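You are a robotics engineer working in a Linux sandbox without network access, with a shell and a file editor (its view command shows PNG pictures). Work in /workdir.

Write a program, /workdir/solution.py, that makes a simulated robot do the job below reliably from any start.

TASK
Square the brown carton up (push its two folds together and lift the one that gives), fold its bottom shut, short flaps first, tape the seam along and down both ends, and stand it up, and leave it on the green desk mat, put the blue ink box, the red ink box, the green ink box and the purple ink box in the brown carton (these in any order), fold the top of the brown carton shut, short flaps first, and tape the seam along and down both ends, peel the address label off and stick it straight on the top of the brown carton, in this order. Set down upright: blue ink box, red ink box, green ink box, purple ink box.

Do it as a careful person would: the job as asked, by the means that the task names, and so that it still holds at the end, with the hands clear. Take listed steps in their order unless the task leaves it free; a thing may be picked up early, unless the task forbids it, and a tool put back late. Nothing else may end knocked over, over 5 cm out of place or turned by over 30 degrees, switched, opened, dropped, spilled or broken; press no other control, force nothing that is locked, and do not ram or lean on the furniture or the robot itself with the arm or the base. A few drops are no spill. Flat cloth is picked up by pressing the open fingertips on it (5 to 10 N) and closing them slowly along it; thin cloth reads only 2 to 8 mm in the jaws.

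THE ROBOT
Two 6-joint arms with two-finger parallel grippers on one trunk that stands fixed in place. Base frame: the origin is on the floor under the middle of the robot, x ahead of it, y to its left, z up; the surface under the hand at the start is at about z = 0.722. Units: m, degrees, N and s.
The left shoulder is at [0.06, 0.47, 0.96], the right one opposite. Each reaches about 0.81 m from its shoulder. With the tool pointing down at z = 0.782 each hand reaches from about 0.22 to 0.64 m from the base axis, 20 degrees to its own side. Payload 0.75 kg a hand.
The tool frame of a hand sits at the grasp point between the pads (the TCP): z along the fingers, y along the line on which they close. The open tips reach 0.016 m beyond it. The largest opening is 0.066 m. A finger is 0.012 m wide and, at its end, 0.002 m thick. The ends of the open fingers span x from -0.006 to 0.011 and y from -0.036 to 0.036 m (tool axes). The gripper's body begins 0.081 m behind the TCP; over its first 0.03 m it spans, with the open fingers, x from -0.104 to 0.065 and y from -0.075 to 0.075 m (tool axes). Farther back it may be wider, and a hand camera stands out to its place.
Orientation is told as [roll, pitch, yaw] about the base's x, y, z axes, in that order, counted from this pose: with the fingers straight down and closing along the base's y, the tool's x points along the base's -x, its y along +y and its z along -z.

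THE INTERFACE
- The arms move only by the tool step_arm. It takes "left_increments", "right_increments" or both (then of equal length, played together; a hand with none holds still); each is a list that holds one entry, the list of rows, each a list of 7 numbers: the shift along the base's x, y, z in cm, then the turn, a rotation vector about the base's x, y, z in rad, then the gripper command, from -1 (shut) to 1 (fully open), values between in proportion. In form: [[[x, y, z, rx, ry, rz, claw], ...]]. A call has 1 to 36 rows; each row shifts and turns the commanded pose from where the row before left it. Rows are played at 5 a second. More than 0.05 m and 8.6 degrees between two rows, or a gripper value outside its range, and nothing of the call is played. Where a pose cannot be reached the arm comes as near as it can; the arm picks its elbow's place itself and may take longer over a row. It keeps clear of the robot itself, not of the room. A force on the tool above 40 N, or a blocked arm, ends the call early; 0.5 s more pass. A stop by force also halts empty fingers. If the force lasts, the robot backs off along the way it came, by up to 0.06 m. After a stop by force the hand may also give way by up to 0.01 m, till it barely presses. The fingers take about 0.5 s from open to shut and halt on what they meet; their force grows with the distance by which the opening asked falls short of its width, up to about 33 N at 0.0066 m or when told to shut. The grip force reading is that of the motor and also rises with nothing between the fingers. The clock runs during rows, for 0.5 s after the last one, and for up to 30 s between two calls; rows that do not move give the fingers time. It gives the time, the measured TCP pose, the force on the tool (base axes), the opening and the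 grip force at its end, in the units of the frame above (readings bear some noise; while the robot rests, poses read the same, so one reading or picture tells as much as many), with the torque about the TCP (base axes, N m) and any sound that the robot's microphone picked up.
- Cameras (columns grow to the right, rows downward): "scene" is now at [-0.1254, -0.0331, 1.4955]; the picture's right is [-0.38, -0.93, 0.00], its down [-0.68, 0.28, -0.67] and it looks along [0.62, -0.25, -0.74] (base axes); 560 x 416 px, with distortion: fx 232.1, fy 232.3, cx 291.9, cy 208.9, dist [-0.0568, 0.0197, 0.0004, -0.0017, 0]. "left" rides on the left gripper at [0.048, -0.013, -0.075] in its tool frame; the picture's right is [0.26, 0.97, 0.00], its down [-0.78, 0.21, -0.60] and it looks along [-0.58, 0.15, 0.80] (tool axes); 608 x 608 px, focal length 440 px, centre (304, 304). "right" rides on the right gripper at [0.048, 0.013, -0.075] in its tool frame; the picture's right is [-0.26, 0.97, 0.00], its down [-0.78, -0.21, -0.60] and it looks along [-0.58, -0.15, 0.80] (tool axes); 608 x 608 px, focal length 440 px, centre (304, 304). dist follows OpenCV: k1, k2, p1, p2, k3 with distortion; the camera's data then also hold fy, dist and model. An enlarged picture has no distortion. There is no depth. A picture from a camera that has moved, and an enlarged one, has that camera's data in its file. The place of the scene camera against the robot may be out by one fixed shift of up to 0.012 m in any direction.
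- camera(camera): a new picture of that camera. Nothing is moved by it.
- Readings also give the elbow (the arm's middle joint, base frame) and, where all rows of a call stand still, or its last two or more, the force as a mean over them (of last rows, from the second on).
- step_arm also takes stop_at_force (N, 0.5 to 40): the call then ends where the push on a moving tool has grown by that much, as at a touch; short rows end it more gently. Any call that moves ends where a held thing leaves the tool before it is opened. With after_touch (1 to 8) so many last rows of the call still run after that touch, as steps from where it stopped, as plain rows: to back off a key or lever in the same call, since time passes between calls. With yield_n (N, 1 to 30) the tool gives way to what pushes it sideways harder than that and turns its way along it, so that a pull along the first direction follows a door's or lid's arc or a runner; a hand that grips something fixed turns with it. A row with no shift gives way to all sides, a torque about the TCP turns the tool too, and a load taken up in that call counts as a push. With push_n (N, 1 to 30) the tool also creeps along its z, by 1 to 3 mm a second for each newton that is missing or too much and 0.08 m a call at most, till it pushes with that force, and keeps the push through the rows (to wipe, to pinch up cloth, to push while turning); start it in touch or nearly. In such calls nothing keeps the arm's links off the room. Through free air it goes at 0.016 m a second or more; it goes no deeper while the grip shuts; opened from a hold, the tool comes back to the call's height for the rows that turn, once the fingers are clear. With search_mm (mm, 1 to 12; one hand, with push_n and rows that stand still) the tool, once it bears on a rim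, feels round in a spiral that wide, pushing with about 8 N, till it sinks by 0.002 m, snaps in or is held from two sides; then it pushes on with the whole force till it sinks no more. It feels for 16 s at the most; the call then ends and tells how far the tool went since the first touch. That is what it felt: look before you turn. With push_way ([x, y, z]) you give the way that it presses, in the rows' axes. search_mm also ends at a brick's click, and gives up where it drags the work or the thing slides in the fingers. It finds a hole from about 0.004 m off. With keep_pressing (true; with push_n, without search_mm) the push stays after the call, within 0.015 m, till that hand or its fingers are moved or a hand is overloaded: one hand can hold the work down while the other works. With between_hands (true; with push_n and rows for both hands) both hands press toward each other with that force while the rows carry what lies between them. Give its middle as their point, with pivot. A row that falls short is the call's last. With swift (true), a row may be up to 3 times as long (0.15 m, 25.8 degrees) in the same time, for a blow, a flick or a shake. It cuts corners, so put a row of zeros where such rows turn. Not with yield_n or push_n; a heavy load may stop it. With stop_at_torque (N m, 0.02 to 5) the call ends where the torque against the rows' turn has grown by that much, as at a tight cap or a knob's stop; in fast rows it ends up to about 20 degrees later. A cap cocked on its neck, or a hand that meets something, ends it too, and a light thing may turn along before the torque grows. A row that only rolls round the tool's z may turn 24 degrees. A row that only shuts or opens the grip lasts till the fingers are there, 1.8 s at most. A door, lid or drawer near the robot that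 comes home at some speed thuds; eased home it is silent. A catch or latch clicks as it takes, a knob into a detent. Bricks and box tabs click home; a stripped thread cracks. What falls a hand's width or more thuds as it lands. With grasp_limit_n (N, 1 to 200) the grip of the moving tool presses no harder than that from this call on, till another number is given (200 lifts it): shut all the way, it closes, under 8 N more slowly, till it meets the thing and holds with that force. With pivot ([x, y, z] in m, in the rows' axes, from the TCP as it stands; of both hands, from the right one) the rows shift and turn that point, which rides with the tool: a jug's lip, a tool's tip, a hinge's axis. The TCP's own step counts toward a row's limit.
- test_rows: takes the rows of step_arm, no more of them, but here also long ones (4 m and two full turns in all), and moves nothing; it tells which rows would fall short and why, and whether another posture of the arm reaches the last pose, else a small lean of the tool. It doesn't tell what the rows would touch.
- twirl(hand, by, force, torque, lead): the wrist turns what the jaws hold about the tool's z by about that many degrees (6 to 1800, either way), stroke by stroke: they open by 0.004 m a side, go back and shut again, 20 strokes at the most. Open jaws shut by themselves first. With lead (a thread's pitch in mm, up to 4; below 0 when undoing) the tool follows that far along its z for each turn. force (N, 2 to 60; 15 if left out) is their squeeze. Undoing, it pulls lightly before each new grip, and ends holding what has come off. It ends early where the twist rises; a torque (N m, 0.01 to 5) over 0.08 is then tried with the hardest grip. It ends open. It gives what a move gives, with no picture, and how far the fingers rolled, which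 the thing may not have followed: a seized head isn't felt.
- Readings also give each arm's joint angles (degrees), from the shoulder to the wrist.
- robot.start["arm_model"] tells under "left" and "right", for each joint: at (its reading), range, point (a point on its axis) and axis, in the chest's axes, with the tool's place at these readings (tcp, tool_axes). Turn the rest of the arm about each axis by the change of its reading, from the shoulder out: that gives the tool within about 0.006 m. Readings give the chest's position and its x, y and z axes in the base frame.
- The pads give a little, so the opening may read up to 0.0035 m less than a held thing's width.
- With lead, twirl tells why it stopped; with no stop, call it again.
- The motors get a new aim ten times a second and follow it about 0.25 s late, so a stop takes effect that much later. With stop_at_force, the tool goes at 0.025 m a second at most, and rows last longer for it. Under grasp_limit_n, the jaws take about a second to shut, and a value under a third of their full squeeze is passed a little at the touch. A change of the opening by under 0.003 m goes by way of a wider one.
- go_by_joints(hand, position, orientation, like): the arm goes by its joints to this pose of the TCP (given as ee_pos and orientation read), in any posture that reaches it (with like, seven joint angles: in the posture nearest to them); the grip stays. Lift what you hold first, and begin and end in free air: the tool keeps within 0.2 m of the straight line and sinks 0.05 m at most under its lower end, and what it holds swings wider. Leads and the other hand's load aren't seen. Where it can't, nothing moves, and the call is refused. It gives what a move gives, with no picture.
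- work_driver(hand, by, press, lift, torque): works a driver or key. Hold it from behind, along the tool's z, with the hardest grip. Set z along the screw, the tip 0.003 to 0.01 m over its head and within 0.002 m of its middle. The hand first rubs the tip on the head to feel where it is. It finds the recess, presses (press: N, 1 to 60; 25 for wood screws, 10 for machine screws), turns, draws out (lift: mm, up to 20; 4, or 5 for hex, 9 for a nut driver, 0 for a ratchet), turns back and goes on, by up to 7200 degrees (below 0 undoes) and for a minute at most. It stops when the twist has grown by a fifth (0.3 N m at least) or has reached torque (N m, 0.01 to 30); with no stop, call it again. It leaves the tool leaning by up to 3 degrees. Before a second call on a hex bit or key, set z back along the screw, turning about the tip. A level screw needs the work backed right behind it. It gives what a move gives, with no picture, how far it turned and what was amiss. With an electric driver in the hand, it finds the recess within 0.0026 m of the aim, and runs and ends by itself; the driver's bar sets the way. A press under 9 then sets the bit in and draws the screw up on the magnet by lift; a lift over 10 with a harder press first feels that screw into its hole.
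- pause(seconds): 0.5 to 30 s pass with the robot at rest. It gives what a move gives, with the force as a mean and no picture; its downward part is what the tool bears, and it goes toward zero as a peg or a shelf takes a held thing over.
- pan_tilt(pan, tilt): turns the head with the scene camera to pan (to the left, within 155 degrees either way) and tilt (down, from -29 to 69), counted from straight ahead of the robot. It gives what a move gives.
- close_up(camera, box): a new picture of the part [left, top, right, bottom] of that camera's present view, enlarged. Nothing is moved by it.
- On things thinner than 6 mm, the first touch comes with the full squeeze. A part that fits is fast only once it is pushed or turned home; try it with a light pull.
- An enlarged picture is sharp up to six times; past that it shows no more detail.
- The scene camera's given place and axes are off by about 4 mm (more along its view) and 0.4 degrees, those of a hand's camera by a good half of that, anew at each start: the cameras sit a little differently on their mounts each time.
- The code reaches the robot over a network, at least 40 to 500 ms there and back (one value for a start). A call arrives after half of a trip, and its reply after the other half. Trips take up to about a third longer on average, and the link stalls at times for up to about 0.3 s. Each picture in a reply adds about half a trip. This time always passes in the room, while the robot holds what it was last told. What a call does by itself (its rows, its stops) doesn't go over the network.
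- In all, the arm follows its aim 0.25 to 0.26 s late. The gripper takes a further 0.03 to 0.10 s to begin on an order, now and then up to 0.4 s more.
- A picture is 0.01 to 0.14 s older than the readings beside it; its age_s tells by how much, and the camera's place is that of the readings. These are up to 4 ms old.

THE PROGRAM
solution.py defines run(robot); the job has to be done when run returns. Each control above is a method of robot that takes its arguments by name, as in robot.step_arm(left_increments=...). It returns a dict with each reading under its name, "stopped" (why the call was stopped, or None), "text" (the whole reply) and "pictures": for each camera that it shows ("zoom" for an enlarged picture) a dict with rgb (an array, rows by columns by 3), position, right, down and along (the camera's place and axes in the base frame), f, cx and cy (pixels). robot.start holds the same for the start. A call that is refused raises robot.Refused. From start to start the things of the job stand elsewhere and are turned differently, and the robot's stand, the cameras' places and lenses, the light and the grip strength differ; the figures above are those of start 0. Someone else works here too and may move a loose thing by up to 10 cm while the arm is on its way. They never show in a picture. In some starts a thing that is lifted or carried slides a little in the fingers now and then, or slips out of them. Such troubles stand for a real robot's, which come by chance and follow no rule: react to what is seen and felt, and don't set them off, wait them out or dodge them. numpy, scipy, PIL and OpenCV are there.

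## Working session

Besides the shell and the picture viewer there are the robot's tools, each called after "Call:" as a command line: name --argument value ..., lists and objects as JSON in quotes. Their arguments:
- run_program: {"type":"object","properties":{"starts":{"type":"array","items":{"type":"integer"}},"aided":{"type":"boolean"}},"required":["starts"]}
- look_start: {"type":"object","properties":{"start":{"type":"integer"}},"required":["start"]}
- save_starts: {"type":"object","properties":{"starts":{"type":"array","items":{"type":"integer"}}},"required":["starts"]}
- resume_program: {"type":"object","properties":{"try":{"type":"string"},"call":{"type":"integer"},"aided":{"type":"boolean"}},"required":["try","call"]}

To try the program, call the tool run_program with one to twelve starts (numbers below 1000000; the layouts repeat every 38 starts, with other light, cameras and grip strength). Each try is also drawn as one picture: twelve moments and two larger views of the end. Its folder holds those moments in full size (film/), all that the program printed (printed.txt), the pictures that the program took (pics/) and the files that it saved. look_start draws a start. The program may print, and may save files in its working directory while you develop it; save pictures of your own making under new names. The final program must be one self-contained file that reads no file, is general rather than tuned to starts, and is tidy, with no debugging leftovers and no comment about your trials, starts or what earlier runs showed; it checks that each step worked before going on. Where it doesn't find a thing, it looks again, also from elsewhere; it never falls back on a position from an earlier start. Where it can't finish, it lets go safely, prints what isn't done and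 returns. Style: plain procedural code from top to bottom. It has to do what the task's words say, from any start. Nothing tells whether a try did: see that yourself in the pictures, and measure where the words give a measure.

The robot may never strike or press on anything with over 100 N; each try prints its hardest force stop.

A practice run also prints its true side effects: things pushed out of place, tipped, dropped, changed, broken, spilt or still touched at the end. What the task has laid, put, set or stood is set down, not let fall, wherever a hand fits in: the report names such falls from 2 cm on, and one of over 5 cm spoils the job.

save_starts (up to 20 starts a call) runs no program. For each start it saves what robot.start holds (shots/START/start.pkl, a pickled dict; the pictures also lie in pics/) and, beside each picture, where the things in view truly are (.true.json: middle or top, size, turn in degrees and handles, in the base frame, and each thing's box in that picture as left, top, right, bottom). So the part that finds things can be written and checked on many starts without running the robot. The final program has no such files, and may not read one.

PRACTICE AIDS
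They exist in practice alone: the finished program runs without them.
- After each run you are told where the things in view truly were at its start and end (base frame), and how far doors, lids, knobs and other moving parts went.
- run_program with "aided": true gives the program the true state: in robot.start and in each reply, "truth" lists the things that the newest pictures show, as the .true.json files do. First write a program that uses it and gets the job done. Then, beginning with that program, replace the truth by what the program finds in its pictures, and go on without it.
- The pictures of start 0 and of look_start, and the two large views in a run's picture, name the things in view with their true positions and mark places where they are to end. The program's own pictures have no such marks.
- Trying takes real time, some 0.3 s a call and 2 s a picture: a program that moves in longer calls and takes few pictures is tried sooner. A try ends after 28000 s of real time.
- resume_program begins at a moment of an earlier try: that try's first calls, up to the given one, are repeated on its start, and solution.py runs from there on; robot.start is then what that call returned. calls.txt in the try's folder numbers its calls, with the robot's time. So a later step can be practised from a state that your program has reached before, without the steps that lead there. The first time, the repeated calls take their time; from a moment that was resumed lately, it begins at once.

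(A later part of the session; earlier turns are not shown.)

Call:
run_program --starts '[9]' --aided true

```text
start 9: the program ran to its end; ended at 13 s after 14 calls; force stops 0; side effects: none; picture: runs/004_start9/film.png
truly, at the start (base frame, m): brown carton middle [0.415, -0.12, 0.724], turned -90.0 degrees; green desk mat top [0.42, -0.19, 0.722], turned -90.0 degrees; blue ink box middle [0.31, 0.06, 0.751], turned -86.0 degrees; brown carton inside top [0.365, -0.12, 0.795], turned -90.0 degrees; red ink box middle [0.313, 0.119, 0.751], turned -176.0 degrees; green ink box middle [0.381, 0.032, 0.752], turned -57.0 degrees; purple ink box middle [0.382, 0.144, 0.751], turned -9.0 degrees; address label middle [0.506, 0.11, 0.795], turned -90.0 degrees; brown carton left bottom flap middle [0.328, -0.09, 0.73], turned to 0.0 degrees (shut 90.0, open 0.0); brown carton front bottom flap middle [0.324, -0.12, 0.724], turned to 0.0 degrees (shut 90.0, open 0.0); brown carton left wall middle [0.415, -0.09, 0.73], turned to 2.0 degrees (shut 90.0, open 0.0); brown carton back bottom flap middle [0.324, -0.26, 0.733], turned to 0.0 degrees (shut 90.0, open 0.0); brown carton back wall middle [0.415, -0.26, 0.733], turned to 178.0 degrees (shut 90.0, open 0.0); label feeder middle [0.546, 0.11, 0.757], turned -90.0 degrees; brown carton left top flap middle [0.502, -0.09, 0.73], turned to 0.0 degrees (shut 90.0, open 0.0); brown carton front top flap middle [0.506, -0.12, 0.724], turned to 0.0 degrees (shut 90.0, open 0.0)
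truly, at the end (base frame, m): brown carton middle [0.415, -0.12, 0.724], turned -90.0 degrees; green desk mat top [0.42, -0.19, 0.722], turned -90.0 degrees; blue ink box middle [0.31, 0.06, 0.751], turned -86.0 degrees; brown carton inside top [0.365, -0.12, 0.795], turned -90.0 degrees; red ink box middle [0.313, 0.119, 0.751], turned -176.0 degrees; green ink box middle [0.381, 0.032, 0.752], turned -57.0 degrees; purple ink box middle [0.382, 0.144, 0.751], turned -9.0 degrees; address label middle [0.506, 0.11, 0.795], turned -90.0 degrees; label feeder middle [0.546, 0.11, 0.757], turned -90.0 degrees; red tape gun middle [0.434, -0.486, 0.749], turned 10.0 degrees; brown carton right top flap middle [0.502, -0.29, 0.726], turned to -0.0 degrees (shut 90.0, open 0.0); brown carton left wall middle [0.415, -0.09, 0.73], turned to 2.0 degrees (shut 90.0, open 0.0); brown carton back top flap middle [0.506, -0.26, 0.733], turned to 0.0 degrees (shut 90.0, open 0.0); brown carton left top flap middle [0.502, -0.09, 0.73], turned to 0.0 degrees (shut 90.0, open 0.0); brown carton left bottom flap middle [0.328, -0.09, 0.73], turned to 0.0 degrees (shut 90.0, open 0.0); brown carton front top flap middle [0.506, -0.12, 0.724], turned to 0.0 degrees (shut 90.0, open 0.0)
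truly, parts that move: brown carton left bottom flap turns from 90 (shut) to 0 (open) degrees: 0 at the start, 0 to 0 on the way, 0 at the end; brown carton front bottom flap turns from 90 (shut) to 0 (open) degrees: 0 at the start, 0 to 0 on the way, 0 at the end; brown carton left wall turns from 90 (shut) to 0 (open) degrees: 2 at the start, 2 to 2 on the way, 2 at the end; brown carton back bottom flap turns from 90 (shut) to 0 (open) degrees: 0 at the start, 0 to 0 on the way, 0 at the end; brown carton back wall turns from 90 (shut) to 0 (open) degrees: 178 at the start, 178 to 178 on the way, 178 at the end; brown carton left top flap turns from 90 (shut) to 0 (open) degrees: 0 at the start, 0 to 0 on the way, 0 at the end; brown carton front top flap turns from 90 (shut) to 0 (open) degrees: 0 at the start, 0 to 0 on the way, 0 at the end; brown carton back top flap turns from 90 (shut) to 0 (open) degrees: 0 at the start, 0 to 0 on the way, 0 at the end
': [0.42, -0.19, 0.722], 'size': [0.4, 0.3], 'yaw': -90.0}, {'name': 'blue ink box', 'centre': [0.31, 0.06, 0.751], 'size': [0.042, 0.042, 0.062], 'yaw': -86.0, 'tilt': 0, 'foot_top_z': [0.72, 0.782]}, {'name': 'brown carton inside', 'top': [0.365, -0.12, 0.795], 'size': [0.188, 0.128], 'yaw': -90.0}, {'name': 'red ink box', 'centre': [0.313, 0.119, 0.751], 'size': [0.042, 0.042, 0.062], 'yaw': -176.0, 'tilt': 0, 'foot_top_z': [0.72, 0.782]}, {'name': 'green ink box', 'centre': [0.381, 0.032, 0.752], 'size': [0.042, 0.042, 0.062], 'yaw': -57.0, 'tilt': 2, 'foot_top_z': [0.72, 0.784]}, {'name': 'purple ink box', 'centre': [0.382, 0.144, 0.751], 'size': [0.042, 0.042, 0.062], 'yaw': -9.0, 'tilt': 0, 'foot_top_z': [0.72, 0.782]}, {'name': 'address label', 'centre': [0.506, 0.11, 0.795], 'size': [0.055, 0.085, 0.0],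 'yaw': -90.0, 'tilt': 0, 'foot_top_z': [0.794, 0.796]}, {'name': 'label feeder', 'centre': [0.546, 0.11, 0.757], 'size': [0.12, 0.118, 0.075], 'yaw': -90.0, 'tilt': 0, 'foot_top_z': [0.72, 0.795]}, {'name': 'red tape gun', 'centre': [0.434, -0.486, 0.749], 'size': [0.307, 0.125, 0.058], 'yaw': 10.0, 'tilt': 0, 'foot_top_z': [0.72, 0.778], 'handles': [[0.345, -0.519, 0.749]]}, {'name': 'brown carton right top flap', 'centre': [0.502, -0.29, 0.726], 'handles': [[0.53, -0.29, 0.726]], 'moves': 'turns', 'axis': [0.0, -1.0, 0.03], 'pivot': [0.467, -0.29, 0.726], 'now': -0.0, 'shut_open': [90.0, 0.0]}, {'name': 'brown carton left wall', 'centre': [0.415, -0.09, 0.73], 'moves': 'turns', 'axis': [-1.0, 0.0, 0.0], 'pivot': [0.415, -0.16, 0.731], 'now': 2.0, 'shut_open': [90.0, 0.0]}, {'name': 'brown carton back top flap', 'centre': [0.506, -0.26, 0.733], 'handles': [[0.534, -0.26, 0.733]], 'moves': 'turns', 'axis': [0.0, 1.0, 0.0], 'pivot': [0.471, -0.26, 0.733], 'now': 0.0, 'shut_open': [90.0, 0.0]}, {'name': 'brown carton left top flap', 'centre': [0.502, -0.09, 0.73], 'handles': [[0.53, -0.09, 0.73]], 'moves': 'turns', 'axis': [0.0, 1.0, -0.03], 'pivot': [0.467, -0.09, 0.73], 'now': 0.0, 'shut_open': [90.0, 0.0]}, {'name': 'brown carton left bottom flap', 'centre': [0.328, -0.09, 0.73], 'handles': [[0.3, -0.112, 0.731]], 'moves': 'turns', 'axis': [0.0, -1.0, 0.03], 'pivot': [0.363, -0.09, 0.73], 'now': 0.0, 'shut_open': [90.0, 0.0]}, {'name': 'brown carton front top flap', 'centre': [0.506, -0.12, 0.724], 'handles': [[0.534, -0.12, 0.724]], 'moves': 'turns', 'axis': [0.0, -1.0, 0.0], 'pivot': [0.471, -0.12, 0.724], 'now': 0.0, 'shut_open': [90.0, 0.0]}]
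```

```bash
cd /workdir; ls -R runs/004_start9; cut -c1-400 runs/004_start9/printed.txt | head -90; cat runs/004_start9/calls.txt | cut -c1-200
```

```text
runs/004_start9:
calls.txt
film
film.png
pics
printed.txt
solution.py

runs/004_start9/film:
00_0s.png
01_0s.png
02_5s.png
03_5s.png
04_5s.png
05_5s.png
06_5s.png
07_11s.png
08_11s.png
09_11s.png
10_13s.png
11_13s.png

runs/004_start9/pics:
000_left.json
000_left.png
000_right.json
000_right.png
000_scene.json
000_scene.png
004_scene.json
004_scene.png
005_zoom.json
005_zoom.png
006_zoom.json
006_zoom.png
007_zoom.json
007_zoom.png
008_zoom.json
008_zoom.png
009_zoom.json
009_zoom.png
011_left.json
011_left.png
012_right.json
012_right.png
015_left.json
015_left.png
016_right.json
016_right.png
/workdir/runs/004_start9 ['.link', 'solution.py', 'printed.txt', 'pics']
[{'name': 'brown carton', 'centre': [0.415, -0.12, 0.724], 'size': [0.2, 0.111, 0.004], 'yaw': -90.0, 'tilt': 0, 'foot_top_z': [0.722, 0.725]}, {'name': 'green desk mat', 'top': [0.42, -0.19, 0.722], 'size': [0.4, 0.3], 'yaw': -90.0}, {'name': 'blue ink box', 'centre': [0.31, 0.06, 0.751], 'size': [0.042, 0.042, 0.062], 'yaw': -86.0, 'tilt': 0, 'foot_top_z': [0.72, 0.782]}, {'name': 'brown carton 
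clock: 4.0
left_ee_pos: [0.3001, 0.5017, 1.1036]
left_orientation: [-0.4, 0.9, -0.2]
left_ft_force: [-1.5, -0.4, -5.3]
left_torque: [0.13, -0.2, 0.05]
left_finger_gap: 0.066
left_grip_force: 0.0
left_joint angles: [-7.7, -20.9, 0.0, 102.9, 0.2, 99.0, -8.0]
left_elbow: [0.009, 0.4632, 1.2612]
right_ee_pos: [0.3042, -0.7492, 1.102]
right_orientation: [1.0, 0.5, 0.1]
right_ft_force: [-5.3, 5.7, -4.9]
right_torque: [-0.12, -0.19, -0.04]
right_finger_gap: 0.066
right_grip_force: 0.0
right_joint angles: [-49.0, 3.6, 0.0, 77.5, 0.3, 99.9, -49.0]
right_elbow: [0.111, -0.529, 1.256]
left joints allow a turn about the tool's z of: [160.0, -180.0]
right joints allow a turn about the tool's z of: [220.0, -120.0]
chest position: [-0.0001, 0.0001, 0.96]
chest axes: [[1.0, 0.0, 0.0], [0.0, 1.0, 0.0], [0.0, 0.0, 1.0]]
head pan, tilt: [-1.9, 48.5] ['stopped', 'text', 'clock', 'left_ee_pos', 'left_orientation', 'left_ft_force', 'left_torque', 'left_finger_gap', 'left_grip_force', 'left_joint angles', 'left_elbow', 'right_ee_pos', 'right_orientation', 'right_ft_force', 'right_torque', 'right_finger_gap', 'right_grip_force', 'right_joint angles', 'right_elbow', "left joints allow a turn about the tool's z of", "rig
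clock: 5.2
left_ee_pos: [0.3, 0.5017, 1.1041]
left_orientation: [-0.4, 0.8, -0.3]
left_ft_force: [-1.5, -1.7, -3.6]
left_torque: [0.11, -0.18, 0.03]
left_finger_gap: 0.066
left_grip_force: 0.1
left_joint angles: [-7.7, -20.9, 0.0, 102.8, 0.2, 99.1, -8.0]
left_elbow: [0.009, 0.4632, 1.2612]
right_ee_pos: [0.3043, -0.7494, 1.1023]
right_orientation: [0.9, 0.4, 0.1]
right_ft_force: [-4.7, 5.7, -4.4]
right_torque: [-0.12, -0.16, 0.02]
right_finger_gap: 0.066
right_grip_force: 0.1
right_joint angles: [-49.0, 3.6, 0.0, 77.5, 0.3, 99.9, -49.0]
right_elbow: [0.112, -0.5289, 1.256]
chest position: [-0.0001, 0.0001, 0.96]
chest axes: [[1.0, 0.0, 0.0], [0.0, 1.0, 0.0], [0.0, 0.0, 1.0]]
head pan, tilt: [-9.9, 50.0] []
taken [{'name': 'brown carton', 'centre': [0.415, -0.12, 0.724], 'size': [0.2, 0.111, 0.004], 'yaw': -90.0, 'tilt': 0, 'foot_top_z': [0.722, 0.725]}, {'name': 'green desk mat', 'top': [0.42, -0.19, 0.722], 'size': [0.4, 0.3], 'yaw': -90.0}, {'name': 'blue ink box', 'centre': [0.31, 0.06, 0.751], 'size': [0.042, 0.042, 0.062], 'yaw': -86.0, 'tilt': 0, 'foot_top_z': [0.72, 0.782]}, {'name': 'brown c
2.90 times; it has an f, cx and cy of its own {'position': array([-0.1228, -0.0146,  1.4919]), 'right': array([-0.1718, -0.9851,  0.    ]), 'down': array([-0.7551,  0.1317, -0.6422]), 'along': array([ 0.6327, -0.1103, -0.7665]), 'f': 854.3, 'cx': 261.1, 'cy': 442.3, 'age_s': 0.039, 'rgb': (414, 560, 3)}
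4.06 times; it has an f, cx and cy of its own {'position': array([-0.1228, -0.0146,  1.4919]), 'right': array([-0.1718, -0.9851,  0.    ]), 'down': array([-0.7551,  0.1317, -0.6422]), 'along': array([ 0.6327, -0.1103, -0.7665]), 'f': 1196.5, 'cx': -186.8, 'cy': 235.6, 'age_s': 0.028, 'rgb': (414, 560, 3)}
6.86 times; it has an f, cx and cy of its own {'position': array([-0.1228, -0.0146,  1.4919]), 'right': array([-0.1718, -0.9851,  0.    ]), 'down': array([-0.7551,  0.1317, -0.6422]), 'along': array([ 0.6327, -0.1103, -0.7665]), 'f': 2021.6, 'cx': 782.3, 'cy': 261.4, 'age_s': 0.031, 'rgb': (414, 560, 3)}
2.56 times; it has an f, cx and cy of its own {'position': array([-0.1228, -0.0146,  1.4919]), 'right': array([-0.1718, -0.9851,  0.    ]), 'down': array([-0.7551,  0.1317, -0.6422]), 'along': array([ 0.6327, -0.1103, -0.7665]), 'f': 753.2, 'cx': 216.7, 'cy': 157.1, 'age_s': 0.044, 'rgb': (414, 560, 3)}
4.55 times; it has an f, cx and cy of its own {'position': array([-0.1228, -0.0146,  1.4919]), 'right': array([-0.1718, -0.9851,  0.    ]), 'down': array([-0.7551,  0.1317, -0.6422]), 'along': array([ 0.6327, -0.1103, -0.7665]), 'f': 1340.7, 'cx': 586.8, 'cy': -5.2, 'age_s': 0.036, 'rgb': (414, 560, 3)}
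clock: 10.2
left_ee_pos: [0.4968, 0.1109, 0.894]
left_orientation: [0.5, 0.7, -0.5]
left_ft_force: [-9.8, 9.1, -1.6]
left_torque: [-0.05, -0.14, -0.03]
left_finger_gap: 0.066
left_grip_force: 0.1
left_joint angles: [39.4, 50.2, 0.0, 42.2, 0.1, 88.4, 38.9]
left_elbow: [0.2671, 0.299, 1.106]
right_ee_pos: [0.4405, -0.5002, 0.9516]
right_orientation: [0.3, 1.2, 0.4]
right_ft_force: [-6.8, 0.8, -0.3]
right_torque: [-0.04, 0.2, 0.03]
right_finger_gap: 0.066
right_grip_force: 0.1
right_joint angles: [-4.7, 8.3, 0.0, 100.5, 0.2, 72.5, -5.1]
right_elbow: [0.1619, -0.4777, 1.248]
left joints allow a turn about the tool's z of: [210.0, -130.0]
right joints allow a turn about the tool's z of: [180.0, -170.0]
chest position: [-0.0001, 0.0001, 0.96]
chest axes: [[1.0, 0.0, 0.0], [0.0, 1.0, 0.0], [0.0, 0.0, 1.0]]
head pan, tilt: [-9.9, 50.0] ['stopped', 'text', 'clock', 'left_ee_pos', 'left_orientation', 'left_ft_force', 'left_torque', 'left_finger_gap', 'left_grip_force', 'left_joint angles', 'left_elbow', 'right_ee_pos', 'right_orientation', 'right_ft_force', 'right_torque', 'right_finger_gap', 'right_grip_force', 'right_joint angles', 'right_elbow', "left joints allow a turn about the tool's z of", "rig
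[{'name': 'brown carton', 'centre': [0.415, -0.12, 0.724], 'size': [0.2, 0.111, 0.004], 'yaw': -90.0, 'tilt': 0, 'foot_top_z': [0.722, 0.725]}, {'name': 'green desk mat', 'top': [0.42, -0.19, 0.722], 'size': [0.4, 0.3], 'yaw': -90.0}, {'name': 'blue ink box', 'centre': [0.31, 0.06, 0.751], 'size': [0.042, 0.042, 0.062], 'yaw': -86.0, 'tilt': 0, 'foot_top_z': [0.72, 0.782]}, {'name': 'brown carton 
clock: 12.2
left_ee_pos: [0.4505, 0.1121, 0.8404]
left_orientation: [1.4, 1.6, -0.4]
left_ft_force: [10.8, -9.2, -2.5]
left_torque: [0.2, 0.08, -0.04]
left_finger_gap: 0.066
left_grip_force: 0.1
left_joint angles: [42.5, 44.3, 0.0, 63.8, 0.1, 74.1, 42.0]
left_elbow: [0.2459, 0.2999, 1.1331]
right_ee_pos: [0.5511, -0.4516, 0.8679]
right_orientation: [0.1, 1.0, 0.5]
right_ft_force: [-8.7, -0.5, -0.3]
right_torque: [-0.06, -0.23, 0.02]
right_finger_gap: 0.066
right_grip_force: 0.0
right_joint angles: [2.1, 33.6, 0.0, 77.8, 0.2, 69.6, 1.5]
right_elbow: [0.2751, -0.4621, 1.177]
1 4.0 s step_arm
2 5.2 s pan_tilt
3 5.4 s camera
4 5.7 s close_up
5 6.0 s close_up
6 6.3 s close_up
7 6.5 s close_up
8 6.8 s close_up
9 10.2 s step_arm
10 10.4 s camera
11 10.7 s camera
12 12.2 s step_arm
13 12.4 s camera
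14 12.7 s camera
```

View /workdir/runs/004_start9/film.png

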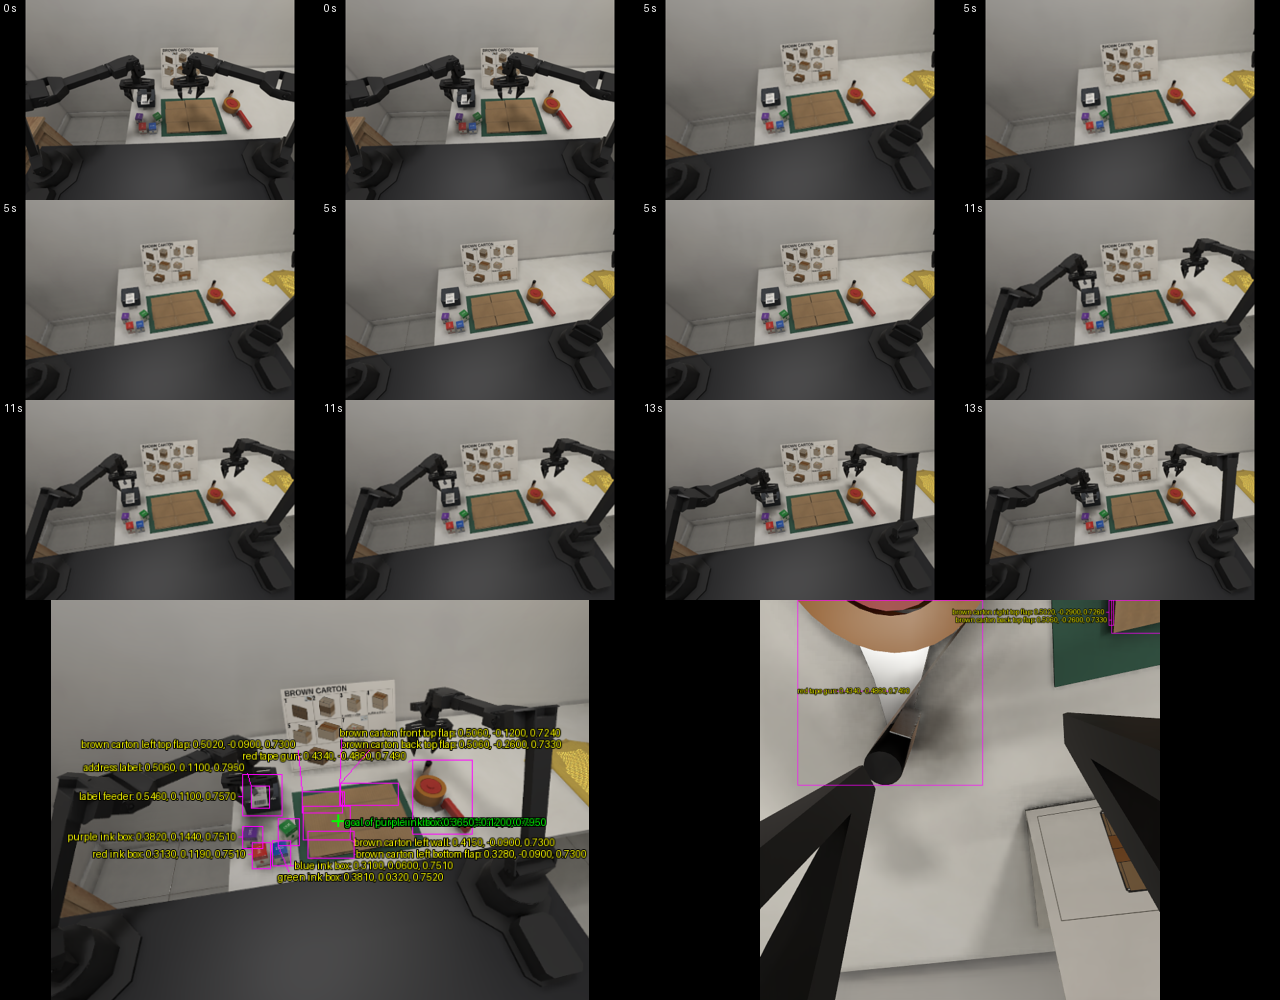

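```bash
cd /workdir; cat > tools/mont.py <<'E'
import sys
from PIL import Image, ImageDraw
# usage: mont.py cols width files...
cols=int(sys.argv[1]); w=int(sys.argv[2]); fs=sys.argv[3:]
ims=[Image.open(f).convert('RGB') for f in fs]
ims=[im.resize((w,int(im.height*w/im.width)),Image.LANCZOS) for im in ims]
rows=[ims[i:i+cols] for i in range(0,len(ims),cols)]
H=sum(max(i.height for i in r) for r in rows)
W=Image.new('RGB',(w*cols,H)); y=0;k=0
d=ImageDraw.Draw(W)
for r in rows:
    for j,im in enumerate(r):
        W.paste(im,(j*w,y)); d.text((j*w+3,y+2),fs[k].split('/')[-1][:-4],fill=(255,255,0)); k+=1
    y+=max(i.height for i in r)
W.save('/workdir/pics/m.png')
E
python3 tools/mont.py 2 760 runs/004_start9/pics/00[5678]_zoom.png; cp pics/m.png pics/m1.png;  python3 tools/mont.py 2 608 runs/004_start9/pics/01*png
```

```text
(no output)
```

View /workdir/pics/m1.png

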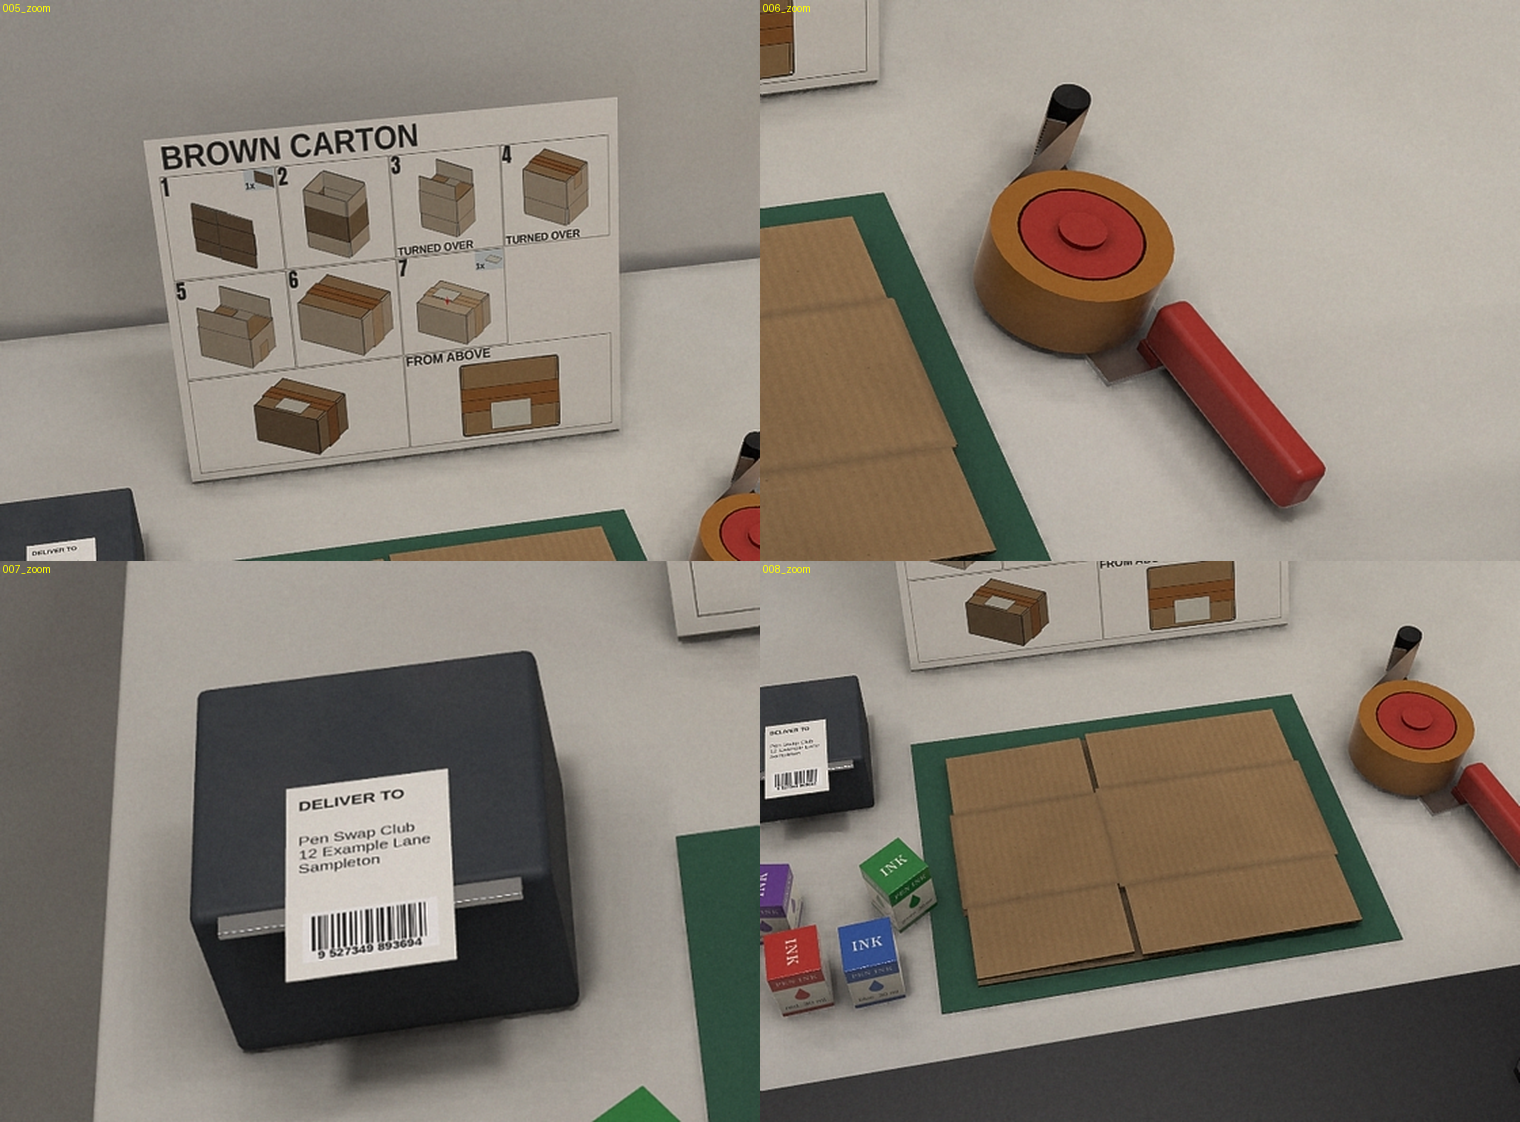

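View /workdir/pics/m.png

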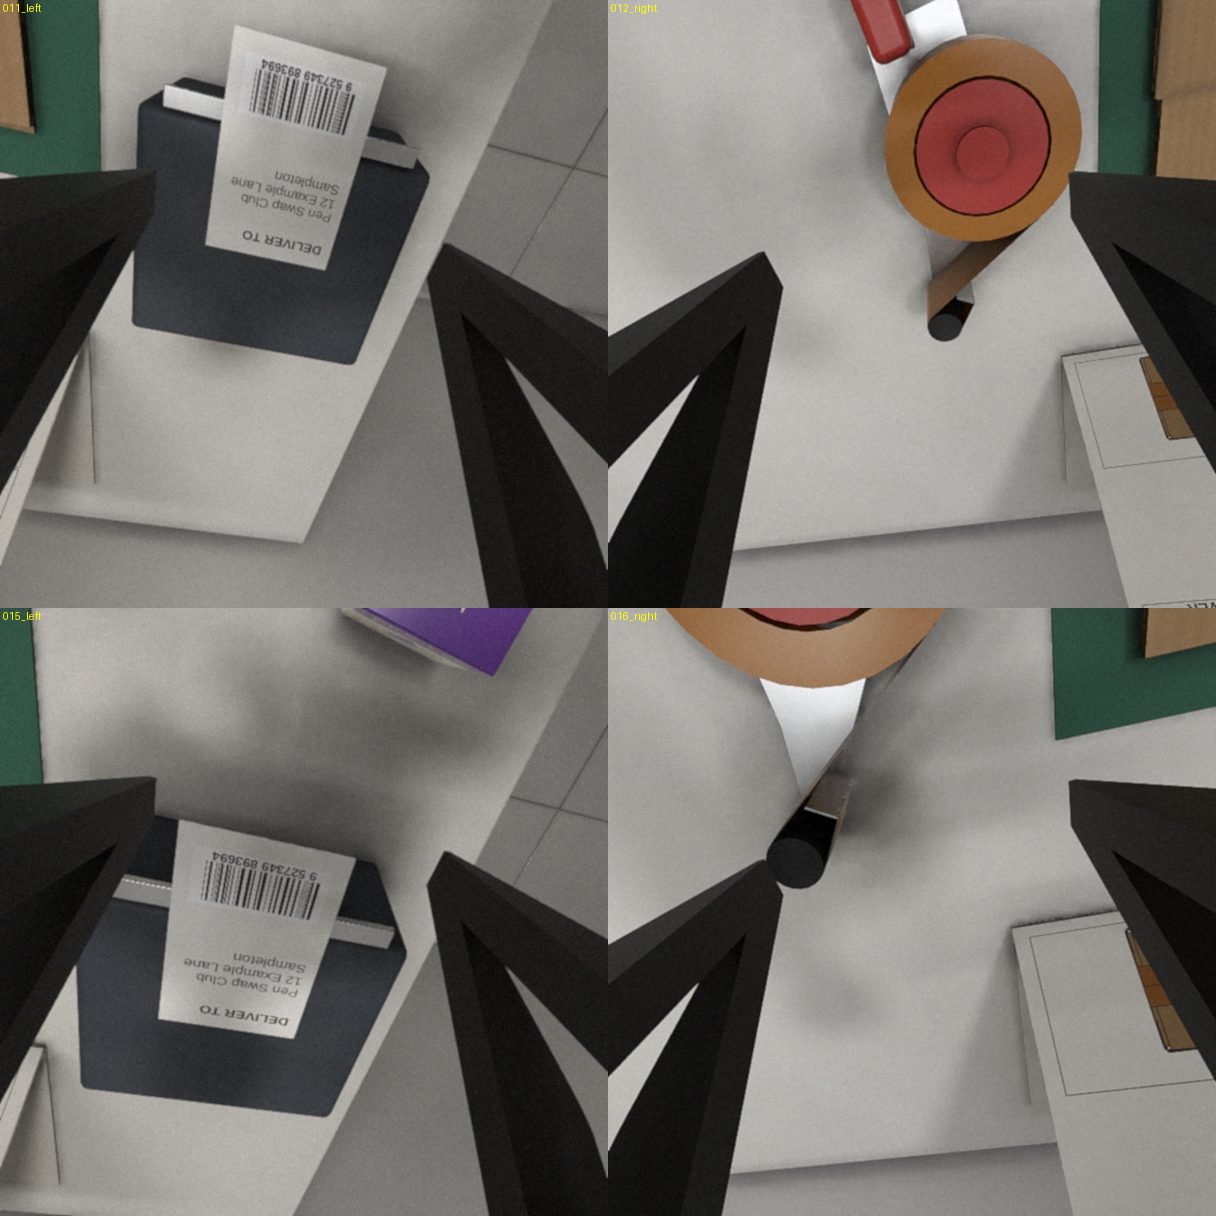

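```bash
cd /workdir; pip list 2>/dev/null | head -30; which gcc g++ cc; mkdir -p dev; cat > dev/lib0.py <<'E'
import numpy as np, pickle, os
from scipy.spatial.transform import Rotation as Rot
from PIL import Image
np.set_printoptions(precision=4,suppress=True,linewidth=200)
R0=np.diag([-1.,1,-1])
S={}
def rpy(r,p,y): return Rot.from_euler('xyz',[r,p,y],degrees=True).as_matrix()@R0
def rv(v): return Rot.from_rotvec(v).as_matrix()
def rot(axis,deg): 
    a=np.array(axis,float); return rv(a/np.linalg.norm(a)*np.radians(deg))
def log(R): return Rot.from_matrix(R).as_rotvec()
def unit(v): v=np.array(v,float); return v/np.linalg.norm(v)
def frame(z,y=None,x=None):
    z=unit(z)
    if y is not None:
        y=unit(np.array(y)-z*(z@np.array(y))); return np.c_[np.cross(y,z),y,z]
    x=unit(np.array(x)-z*(z@np.array(x))); return np.c_[x,np.cross(z,x),z]
def L(*a):
    print(*a,file=S['log'],flush=True)
def meas(h): r=S['r']; return np.array(r[h+'_ee_pos']),rpy(*r[h+'_orientation'])
def init(robot,frm=None):
    S['robot']=robot; S['r']=robot.start; S['log']=open('log.txt','w'); S['n']=0; S['hist']={}; S['np']=0
    if frm:
        hist=pickle.load(open(f'/workdir/runs/{frm[0]}/hist.pkl','rb'))
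        S['hist']={k:v for k,v in hist.items() if k<=frm[1]}
        st=S['hist'][max(S['hist'])]; S['n']=frm[1]
        S['cmd']=dict(st['cmd']); S['r']=st['r']
    else:
        S['cmd']={h:(*meas(h),1.0) for h in ('left','right')}
def call(name,**kw):
    r=getattr(S['robot'],name)(**kw); S['n']+=1
    if 'left_ee_pos' in r: S['r']=r
    if 'truth' in r: S['truth']={t['name']:t for t in r['truth']}
    return r
def keep():
    S['hist'][S['n']]={'cmd':dict(S['cmd']),'r':{k:v for k,v in S['r'].items() if k!='pictures'}}
    pickle.dump(S['hist'],open('hist.pkl','wb'))
def go(left=None,right=None,v=0.03,w=7,hold=0,quiet=False,**kw):
    "left/right: list of (p,R,g) way points (None = keep), played together"
    ways={h:(x if isinstance(x,list) else [x]) for h,x in (('left',left),('right',right)) if x is not None}
    m=max(len(x) for x in ways.values()); cur={h:S['cmd'][h] for h in ways}; seq={h:[] for h in ways}
    for i in range(m):
        nx={}
        for h,x in ways.items():
            t=tuple(x[min(i,len(x)-1)])+(None,None); 
            nx[h]=tuple(cur[h][k] if t[k] is None else (np.array(t[k],float) if k<2 else t[k]) for k in range(3))
        n=max(1,*[int(np.ceil(max(np.linalg.norm(nx[h][0]-cur[h][0])/v,np.degrees(np.linalg.norm(log(nx[h][1]@cur[h][1].T)))/w)-1e-6)) for h in ways])
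        for h in ways:
            a,b=cur[h],nx[h]; d=log(b[1]@a[1].T)
            seq[h]+=[(a[0]+(b[0]-a[0])*k/n,rv(d*k/n)@a[1],a[2]+(b[2]-a[2])*k/n) for k in range(1,n+1)]
        cur=nx
    for h in ways: seq[h]+=[seq[h][-1]]*hold
    N=len(next(iter(seq.values())))
    for i in range(0,N,36):
        args={}
        for h in ways:
            prev=S['cmd'][h]; rows=[]
            for q in seq[h][i:i+36]:
                rows.append([float(x) for x in (*((q[0]-prev[0])*100),*log(q[1]@prev[1].T),np.clip(q[2],-1,1))]); prev=q
            args[h+'_increments']=[rows]; S['cmd'][h]=prev
        r=call('step_arm',**args,**kw)
        extra=[l for l in r['text'].split('\n') if not l.startswith(('clock','left_','right_','chest','head','left joints','right joints'))]
        if not quiet or extra:
          for h in ways:
            p,R=meas(h); c=S['cmd'][h]
            L(S['n'],h[0],'p',p,'err',np.round((p-c[0])*1000,1),np.round(np.degrees(log(R@c[1].T)),1),'F',r[h+'_ft_force'],'gap',r[h+'_finger_gap'],'q',[round(x) for k,x in enumerate(r[h+'_joint angles']) if k!=2])
        if extra or r['stopped']: L('  !!',r['stopped'],extra)
        if r['stopped']:
            for h in ways: S['cmd'][h]=(*meas(h),S['cmd'][h][2])
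            keep(); return r
        keep()
    return r
def proj(p,X):
    d=np.array(X)-p['position']; z=d@p['along']; x=d@p['right']/z; y=d@p['down']/z
    if 'dist' in p:
        k1,k2,p1,p2,k3=p['dist']; r2=x*x+y*y; s=1+k1*r2+k2*r2*r2+k3*r2**3
        x,y=x*s+2*p1*x*y+p2*(r2+2*x*x),y*s+p1*(r2+2*y*y)+2*p2*x*y
    return np.stack([p['cx']+p['f']*x, p['cy']+p.get('fy',p['f'])*y],-1)
def save(p,tag):
    S['np']+=1; nm=f"s{S['np']:02d}_{S['n']}_{tag}"
    Image.fromarray(p['rgb']).save(nm+'.png')
    pickle.dump({'pic':{k:v for k,v in p.items() if k!='rgb'},'r':{k:v for k,v in S['r'].items() if k!='pictures'},'truth':S.get('truth')},open(nm+'.pkl','wb'))
def cam(c,tag=''):
    p=call('camera',camera=c)['pictures'][c]; save(p,c+tag)
    if c=='scene': S['scene']=p
    return p
def scenecam():
    p=dict(pickle.load(open('/workdir/shots/9/start.pkl','rb'))['pictures']['scene']); pan,tilt=np.radians(S['r']['head pan, tilt'])
    a=np.array([np.cos(pan)*np.cos(tilt),np.sin(pan)*np.cos(tilt),-np.sin(tilt)]); r=np.array([np.sin(pan),-np.cos(pan),0])
    p.update(along=a,right=r,down=np.cross(a,r)); return p
def zoom(X,half=0.2,tag=''):
    p=scenecam(); u,v=proj(p,X); w=p['f']*half/((np.array(X)-p['position'])@p['along'])
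    z=call('close_up',camera='scene',box=[int(u-w),int(v-w*.74),int(u+w),int(v+w*.74)])['pictures']['zoom']; save(z,'z'+tag); return z
def carton():
    T=S.get('truth',{}); c=T.get('brown carton')
    L('   carton',c and (c['centre'],c['yaw'],c['tilt']),{''.join(w[0] for w in k.split()[2:]):t['now'] for k,t in sorted(T.items()) if 'now' in t})
E
cat > solution.py <<'E'
import sys; sys.path.insert(0,'/workdir/dev')
from lib0 import *
def run(robot):
    init(robot)
    call('pan_tilt',pan=-5,tilt=48)
    go(left=([0.35,0.3,1.0],rpy(0,0,0)),right=([0.35,-0.1,1.0],rpy(0,0,0)))
    go(right=(None,),hold=3)
    go(right=(None,),hold=3)
    for d in (0.002,0.002,0.002,0.002,-0.002,-0.002,-0.002,-0.002,-0.002,-0.002,-0.002,-0.002):
        go(right=(S['cmd']['right'][0]+[0,0,d],))
    P=np.array([0.35,-0.03,1.0])
    go(right=(P,frame([0,1,0],y=[-0.7,0,0.7])),left=([0.35,0.35,1.0],))
    zoom(P-[0,0.08,0],0.17)
    go(right=(P,frame([0,1,0],y=[0.7,0,0.7])))
    zoom(P-[0,0.08,0],0.17); zoom(P-[0,0.03,0],0.1)
    cam('right')
    go(right=(P,None,-1),hold=3)
    zoom(P-[0,0.03,0],0.1); cam('right')
    go(right=(P,frame([0,1,0],y=[-0.7,0,0.7])))
    zoom(P-[0,0.03,0],0.1)
    cam('scene')
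E
```

```text
which: no gcc in (/usr/local/sbin:/usr/local/bin:/usr/sbin:/usr/bin:/sbin:/bin)
which: no g++ in (/usr/local/sbin:/usr/local/bin:/usr/sbin:/usr/bin:/sbin:/bin)
which: no cc in (/usr/local/sbin:/usr/local/bin:/usr/sbin:/usr/bin:/sbin:/bin)
```

Call:
run_program --starts '[9]' --aided true

```text
start 9: the program ran to its end; ended at 32 s after 28 calls; force stops 0; side effects: none; picture: runs/005_start9/film.png
truly, at the start (base frame, m): brown carton middle [0.415, -0.12, 0.724], turned -90.0 degrees; green desk mat top [0.42, -0.19, 0.722], turned -90.0 degrees; blue ink box middle [0.31, 0.06, 0.751], turned -86.0 degrees; brown carton inside top [0.365, -0.12, 0.795], turned -90.0 degrees; red ink box middle [0.313, 0.119, 0.751], turned -176.0 degrees; green ink box middle [0.381, 0.032, 0.752], turned -57.0 degrees; purple ink box middle [0.382, 0.144, 0.751], turned -9.0 degrees; address label middle [0.506, 0.11, 0.795], turned -90.0 degrees; brown carton left bottom flap middle [0.328, -0.09, 0.73], turned to 0.0 degrees (shut 90.0, open 0.0); brown carton front bottom flap middle [0.324, -0.12, 0.724], turned to 0.0 degrees (shut 90.0, open 0.0); brown carton left wall middle [0.415, -0.09, 0.73], turned to 2.0 degrees (shut 90.0, open 0.0); brown carton back bottom flap middle [0.324, -0.26, 0.733], turned to 0.0 degrees (shut 90.0, open 0.0); brown carton back wall middle [0.415, -0.26, 0.733], turned to 178.0 degrees (shut 90.0, open 0.0); label feeder middle [0.546, 0.11, 0.757], turned -90.0 degrees; brown carton left top flap middle [0.502, -0.09, 0.73], turned to 0.0 degrees (shut 90.0, open 0.0); brown carton front top flap middle [0.506, -0.12, 0.724], turned to 0.0 degrees (shut 90.0, open 0.0)
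truly, at the end (base frame, m): brown carton middle [0.415, -0.12, 0.724], turned -90.0 degrees; green desk mat top [0.42, -0.19, 0.722], turned -90.0 degrees; blue ink box middle [0.31, 0.06, 0.751], turned -86.0 degrees; brown carton inside top [0.365, -0.12, 0.795], turned -90.0 degrees; red ink box middle [0.313, 0.119, 0.751], turned -176.0 degrees; green ink box middle [0.381, 0.032, 0.752], turned -57.0 degrees; purple ink box middle [0.382, 0.144, 0.751], turned -9.0 degrees; address label middle [0.506, 0.11, 0.795], turned -90.0 degrees; brown carton left bottom flap middle [0.328, -0.09, 0.73], turned to 0.0 degrees (shut 90.0, open 0.0); brown carton left wall middle [0.415, -0.09, 0.73], turned to 2.0 degrees (shut 90.0, open 0.0); brown carton front bottom flap middle [0.324, -0.12, 0.724], turned to 0.0 degrees (shut 90.0, open 0.0); brown carton left top flap middle [0.502, -0.09, 0.73], turned to 0.0 degrees (shut 90.0, open 0.0); brown carton front top flap middle [0.506, -0.12, 0.724], turned to 0.0 degrees (shut 90.0, open 0.0); label feeder middle [0.546, 0.11, 0.757], turned -90.0 degrees; brown carton back bottom flap middle [0.324, -0.26, 0.733], turned to 0.0 degrees (shut 90.0, open 0.0); brown carton back wall middle [0.415, -0.26, 0.733], turned to 178.0 degrees (shut 90.0, open 0.0)
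truly, parts that move: brown carton left bottom flap turns from 90 (shut) to 0 (open) degrees: 0 at the start, 0 to 0 on the way, 0 at the end; brown carton front bottom flap turns from 90 (shut) to 0 (open) degrees: 0 at the start, 0 to 0 on the way, 0 at the end; brown carton left wall turns from 90 (shut) to 0 (open) degrees: 2 at the start, 2 to 2 on the way, 2 at the end; brown carton back bottom flap turns from 90 (shut) to 0 (open) degrees: 0 at the start, 0 to 0 on the way, 0 at the end; brown carton back wall turns from 90 (shut) to 0 (open) degrees: 178 at the start, 178 to 178 on the way, 178 at the end; brown carton left top flap turns from 90 (shut) to 0 (open) degrees: 0 at the start, 0 to 0 on the way, 0 at the end; brown carton front top flap turns from 90 (shut) to 0 (open) degrees: 0 at the start, 0 to 0 on the way, 0 at the end; brown carton back top flap turns from 90 (shut) to 0 (open) degrees: 0 at the start, 0 to 0 on the way, 0 at the end
```

```bash
cd /workdir; cat > tools/last.sh <<'E'
ls -d /workdir/runs/* | sort -V | tail -1
E
D=$(sh tools/last.sh); cat $D/log.txt; python3 tools/mont.py 3 560 $D/s*z.png $D/s*right.png
```

```text
2 l p [0.3515 0.2969 1.    ] err [ 1.5 -3.1  0. ] [0.3 0.7 0.1] F [6.0, -3.8, 0.8] gap 0.066 q [31, -2, 104, 0, 79, 31]
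2 r p [ 0.3503 -0.1007  1.001 ] err [ 0.3 -0.7  1. ] [-0.1 -0.   0.2] F [-7.2, -7.2, -2.4] gap 0.066 q [52, 23, 70, 0, 88, 52]
3 r p [ 0.3505 -0.1004  1.0012] err [ 0.5 -0.4  1.2] [-0.1 -0.   0.2] F [-5.3, -7.1, -2.7] gap 0.066 q [52, 23, 70, 0, 88, 52]
4 r p [ 0.3506 -0.1003  1.0013] err [ 0.6 -0.3  1.3] [-0.1 -0.   0.2] F [-5.3, -6.5, -3.1] gap 0.066 q [52, 23, 70, 0, 88, 52]
5 r p [ 0.3505 -0.1005  1.0014] err [ 0.5 -0.5 -0.6] [-0.1 -0.   0.2] F [-3.9, -4.8, -2.5] gap 0.066 q [52, 23, 70, 0, 88, 52]
6 r p [ 0.3503 -0.1008  1.0033] err [ 0.3 -0.8 -0.7] [-0.2  0.1  0.2] F [-6.4, -7.6, -3.5] gap 0.066 q [52, 23, 69, 0, 88, 52]
7 r p [ 0.3507 -0.1003  1.006 ] err [ 0.7 -0.3  0. ] [-0.1 -0.   0.2] F [-6.3, -7.7, -2.5] gap 0.066 q [52, 23, 69, 0, 89, 52]
8 r p [ 0.3506 -0.1004  1.0077] err [ 0.6 -0.4 -0.3] [-0.1 -0.   0.2] F [-6.5, -7.7, -3.0] gap 0.066 q [52, 23, 68, 0, 89, 52]
9 r p [ 0.3507 -0.1004  1.0077] err [ 0.7 -0.4  1.7] [-0.1 -0.   0.2] F [-3.1, -3.9, -1.1] gap 0.066 q [52, 23, 68, 0, 89, 52]
10 r p [ 0.3512 -0.0998  1.007 ] err [1.2 0.2 3. ] [ 0.  -0.1  0.2] F [1.9, 1.9, 3.0] gap 0.066 q [52, 23, 69, 0, 89, 52]
11 r p [ 0.3511 -0.0995  1.005 ] err [1.1 0.5 3. ] [ 0.  -0.1  0.2] F [1.5, 3.2, 3.3] gap 0.066 q [52, 23, 69, 0, 88, 52]
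12 r p [ 0.3512 -0.0997  1.0026] err [1.2 0.3 2.6] [ 0.  -0.1  0.2] F [1.4, 2.1, 3.8] gap 0.066 q [52, 23, 69, 0, 88, 52]
13 r p [ 0.3514 -0.0994  1.0009] err [1.4 0.6 2.9] [ 0.1 -0.1  0.2] F [1.7, 2.5, 3.3] gap 0.066 q [52, 23, 70, 0, 87, 52]
14 r p [ 0.351  -0.0997  0.9984] err [1.  0.3 2.4] [ 0.  -0.1  0.2] F [1.4, 2.1, 3.5] gap 0.066 q [52, 23, 70, 0, 87, 52]
15 r p [ 0.3516 -0.0992  0.9983] err [1.6 0.8 4.3] [ 0.2 -0.2  0.2] F [0.3, 1.1, 3.8] gap 0.066 q [52, 23, 70, 0, 87, 52]
16 r p [ 0.3511 -0.0996  0.9949] err [1.1 0.4 2.9] [ 0.1 -0.1  0.2] F [0.8, 2.2, 4.0] gap 0.066 q [52, 23, 71, 0, 86, 52]
17 l p [0.3505 0.3482 1.0023] err [ 0.5 -1.8  2.3] [-0.1  0.5  0. ] F [6.2, -2.9, 0.7] gap 0.066 q [23, -7, 109, 0, 78, 22]
17 r p [ 0.3468 -0.0309  0.9988] err [-3.2 -0.9 -1.2] [-0.4  0.8  0.2] F [-4.8, -4.3, 2.8] gap 0.066 q [40, 22, 114, 120, 64, -98]
19 r p [ 0.351  -0.0284  0.9954] err [ 1.   1.6 -4.6] [-0.9  0.7 -1.2] F [1.6, 0.7, -1.4] gap 0.066 q [40, 22, 114, 122, 62, -8]
23 r p [ 0.3501 -0.0287  0.9947] err [ 0.1  1.3 -5.3] [-1.1  0.8 -1. ] F [2.3, 2.1, -2.0] gap 0.0 q [40, 22, 114, 122, 62, -8]
26 r p [ 0.3487 -0.0302  0.9977] err [-1.3 -0.2 -2.3] [0.1 0.9 0.1] F [-4.7, -3.6, 1.4] gap 0.0 q [40, 22, 114, 121, 64, -98]
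```

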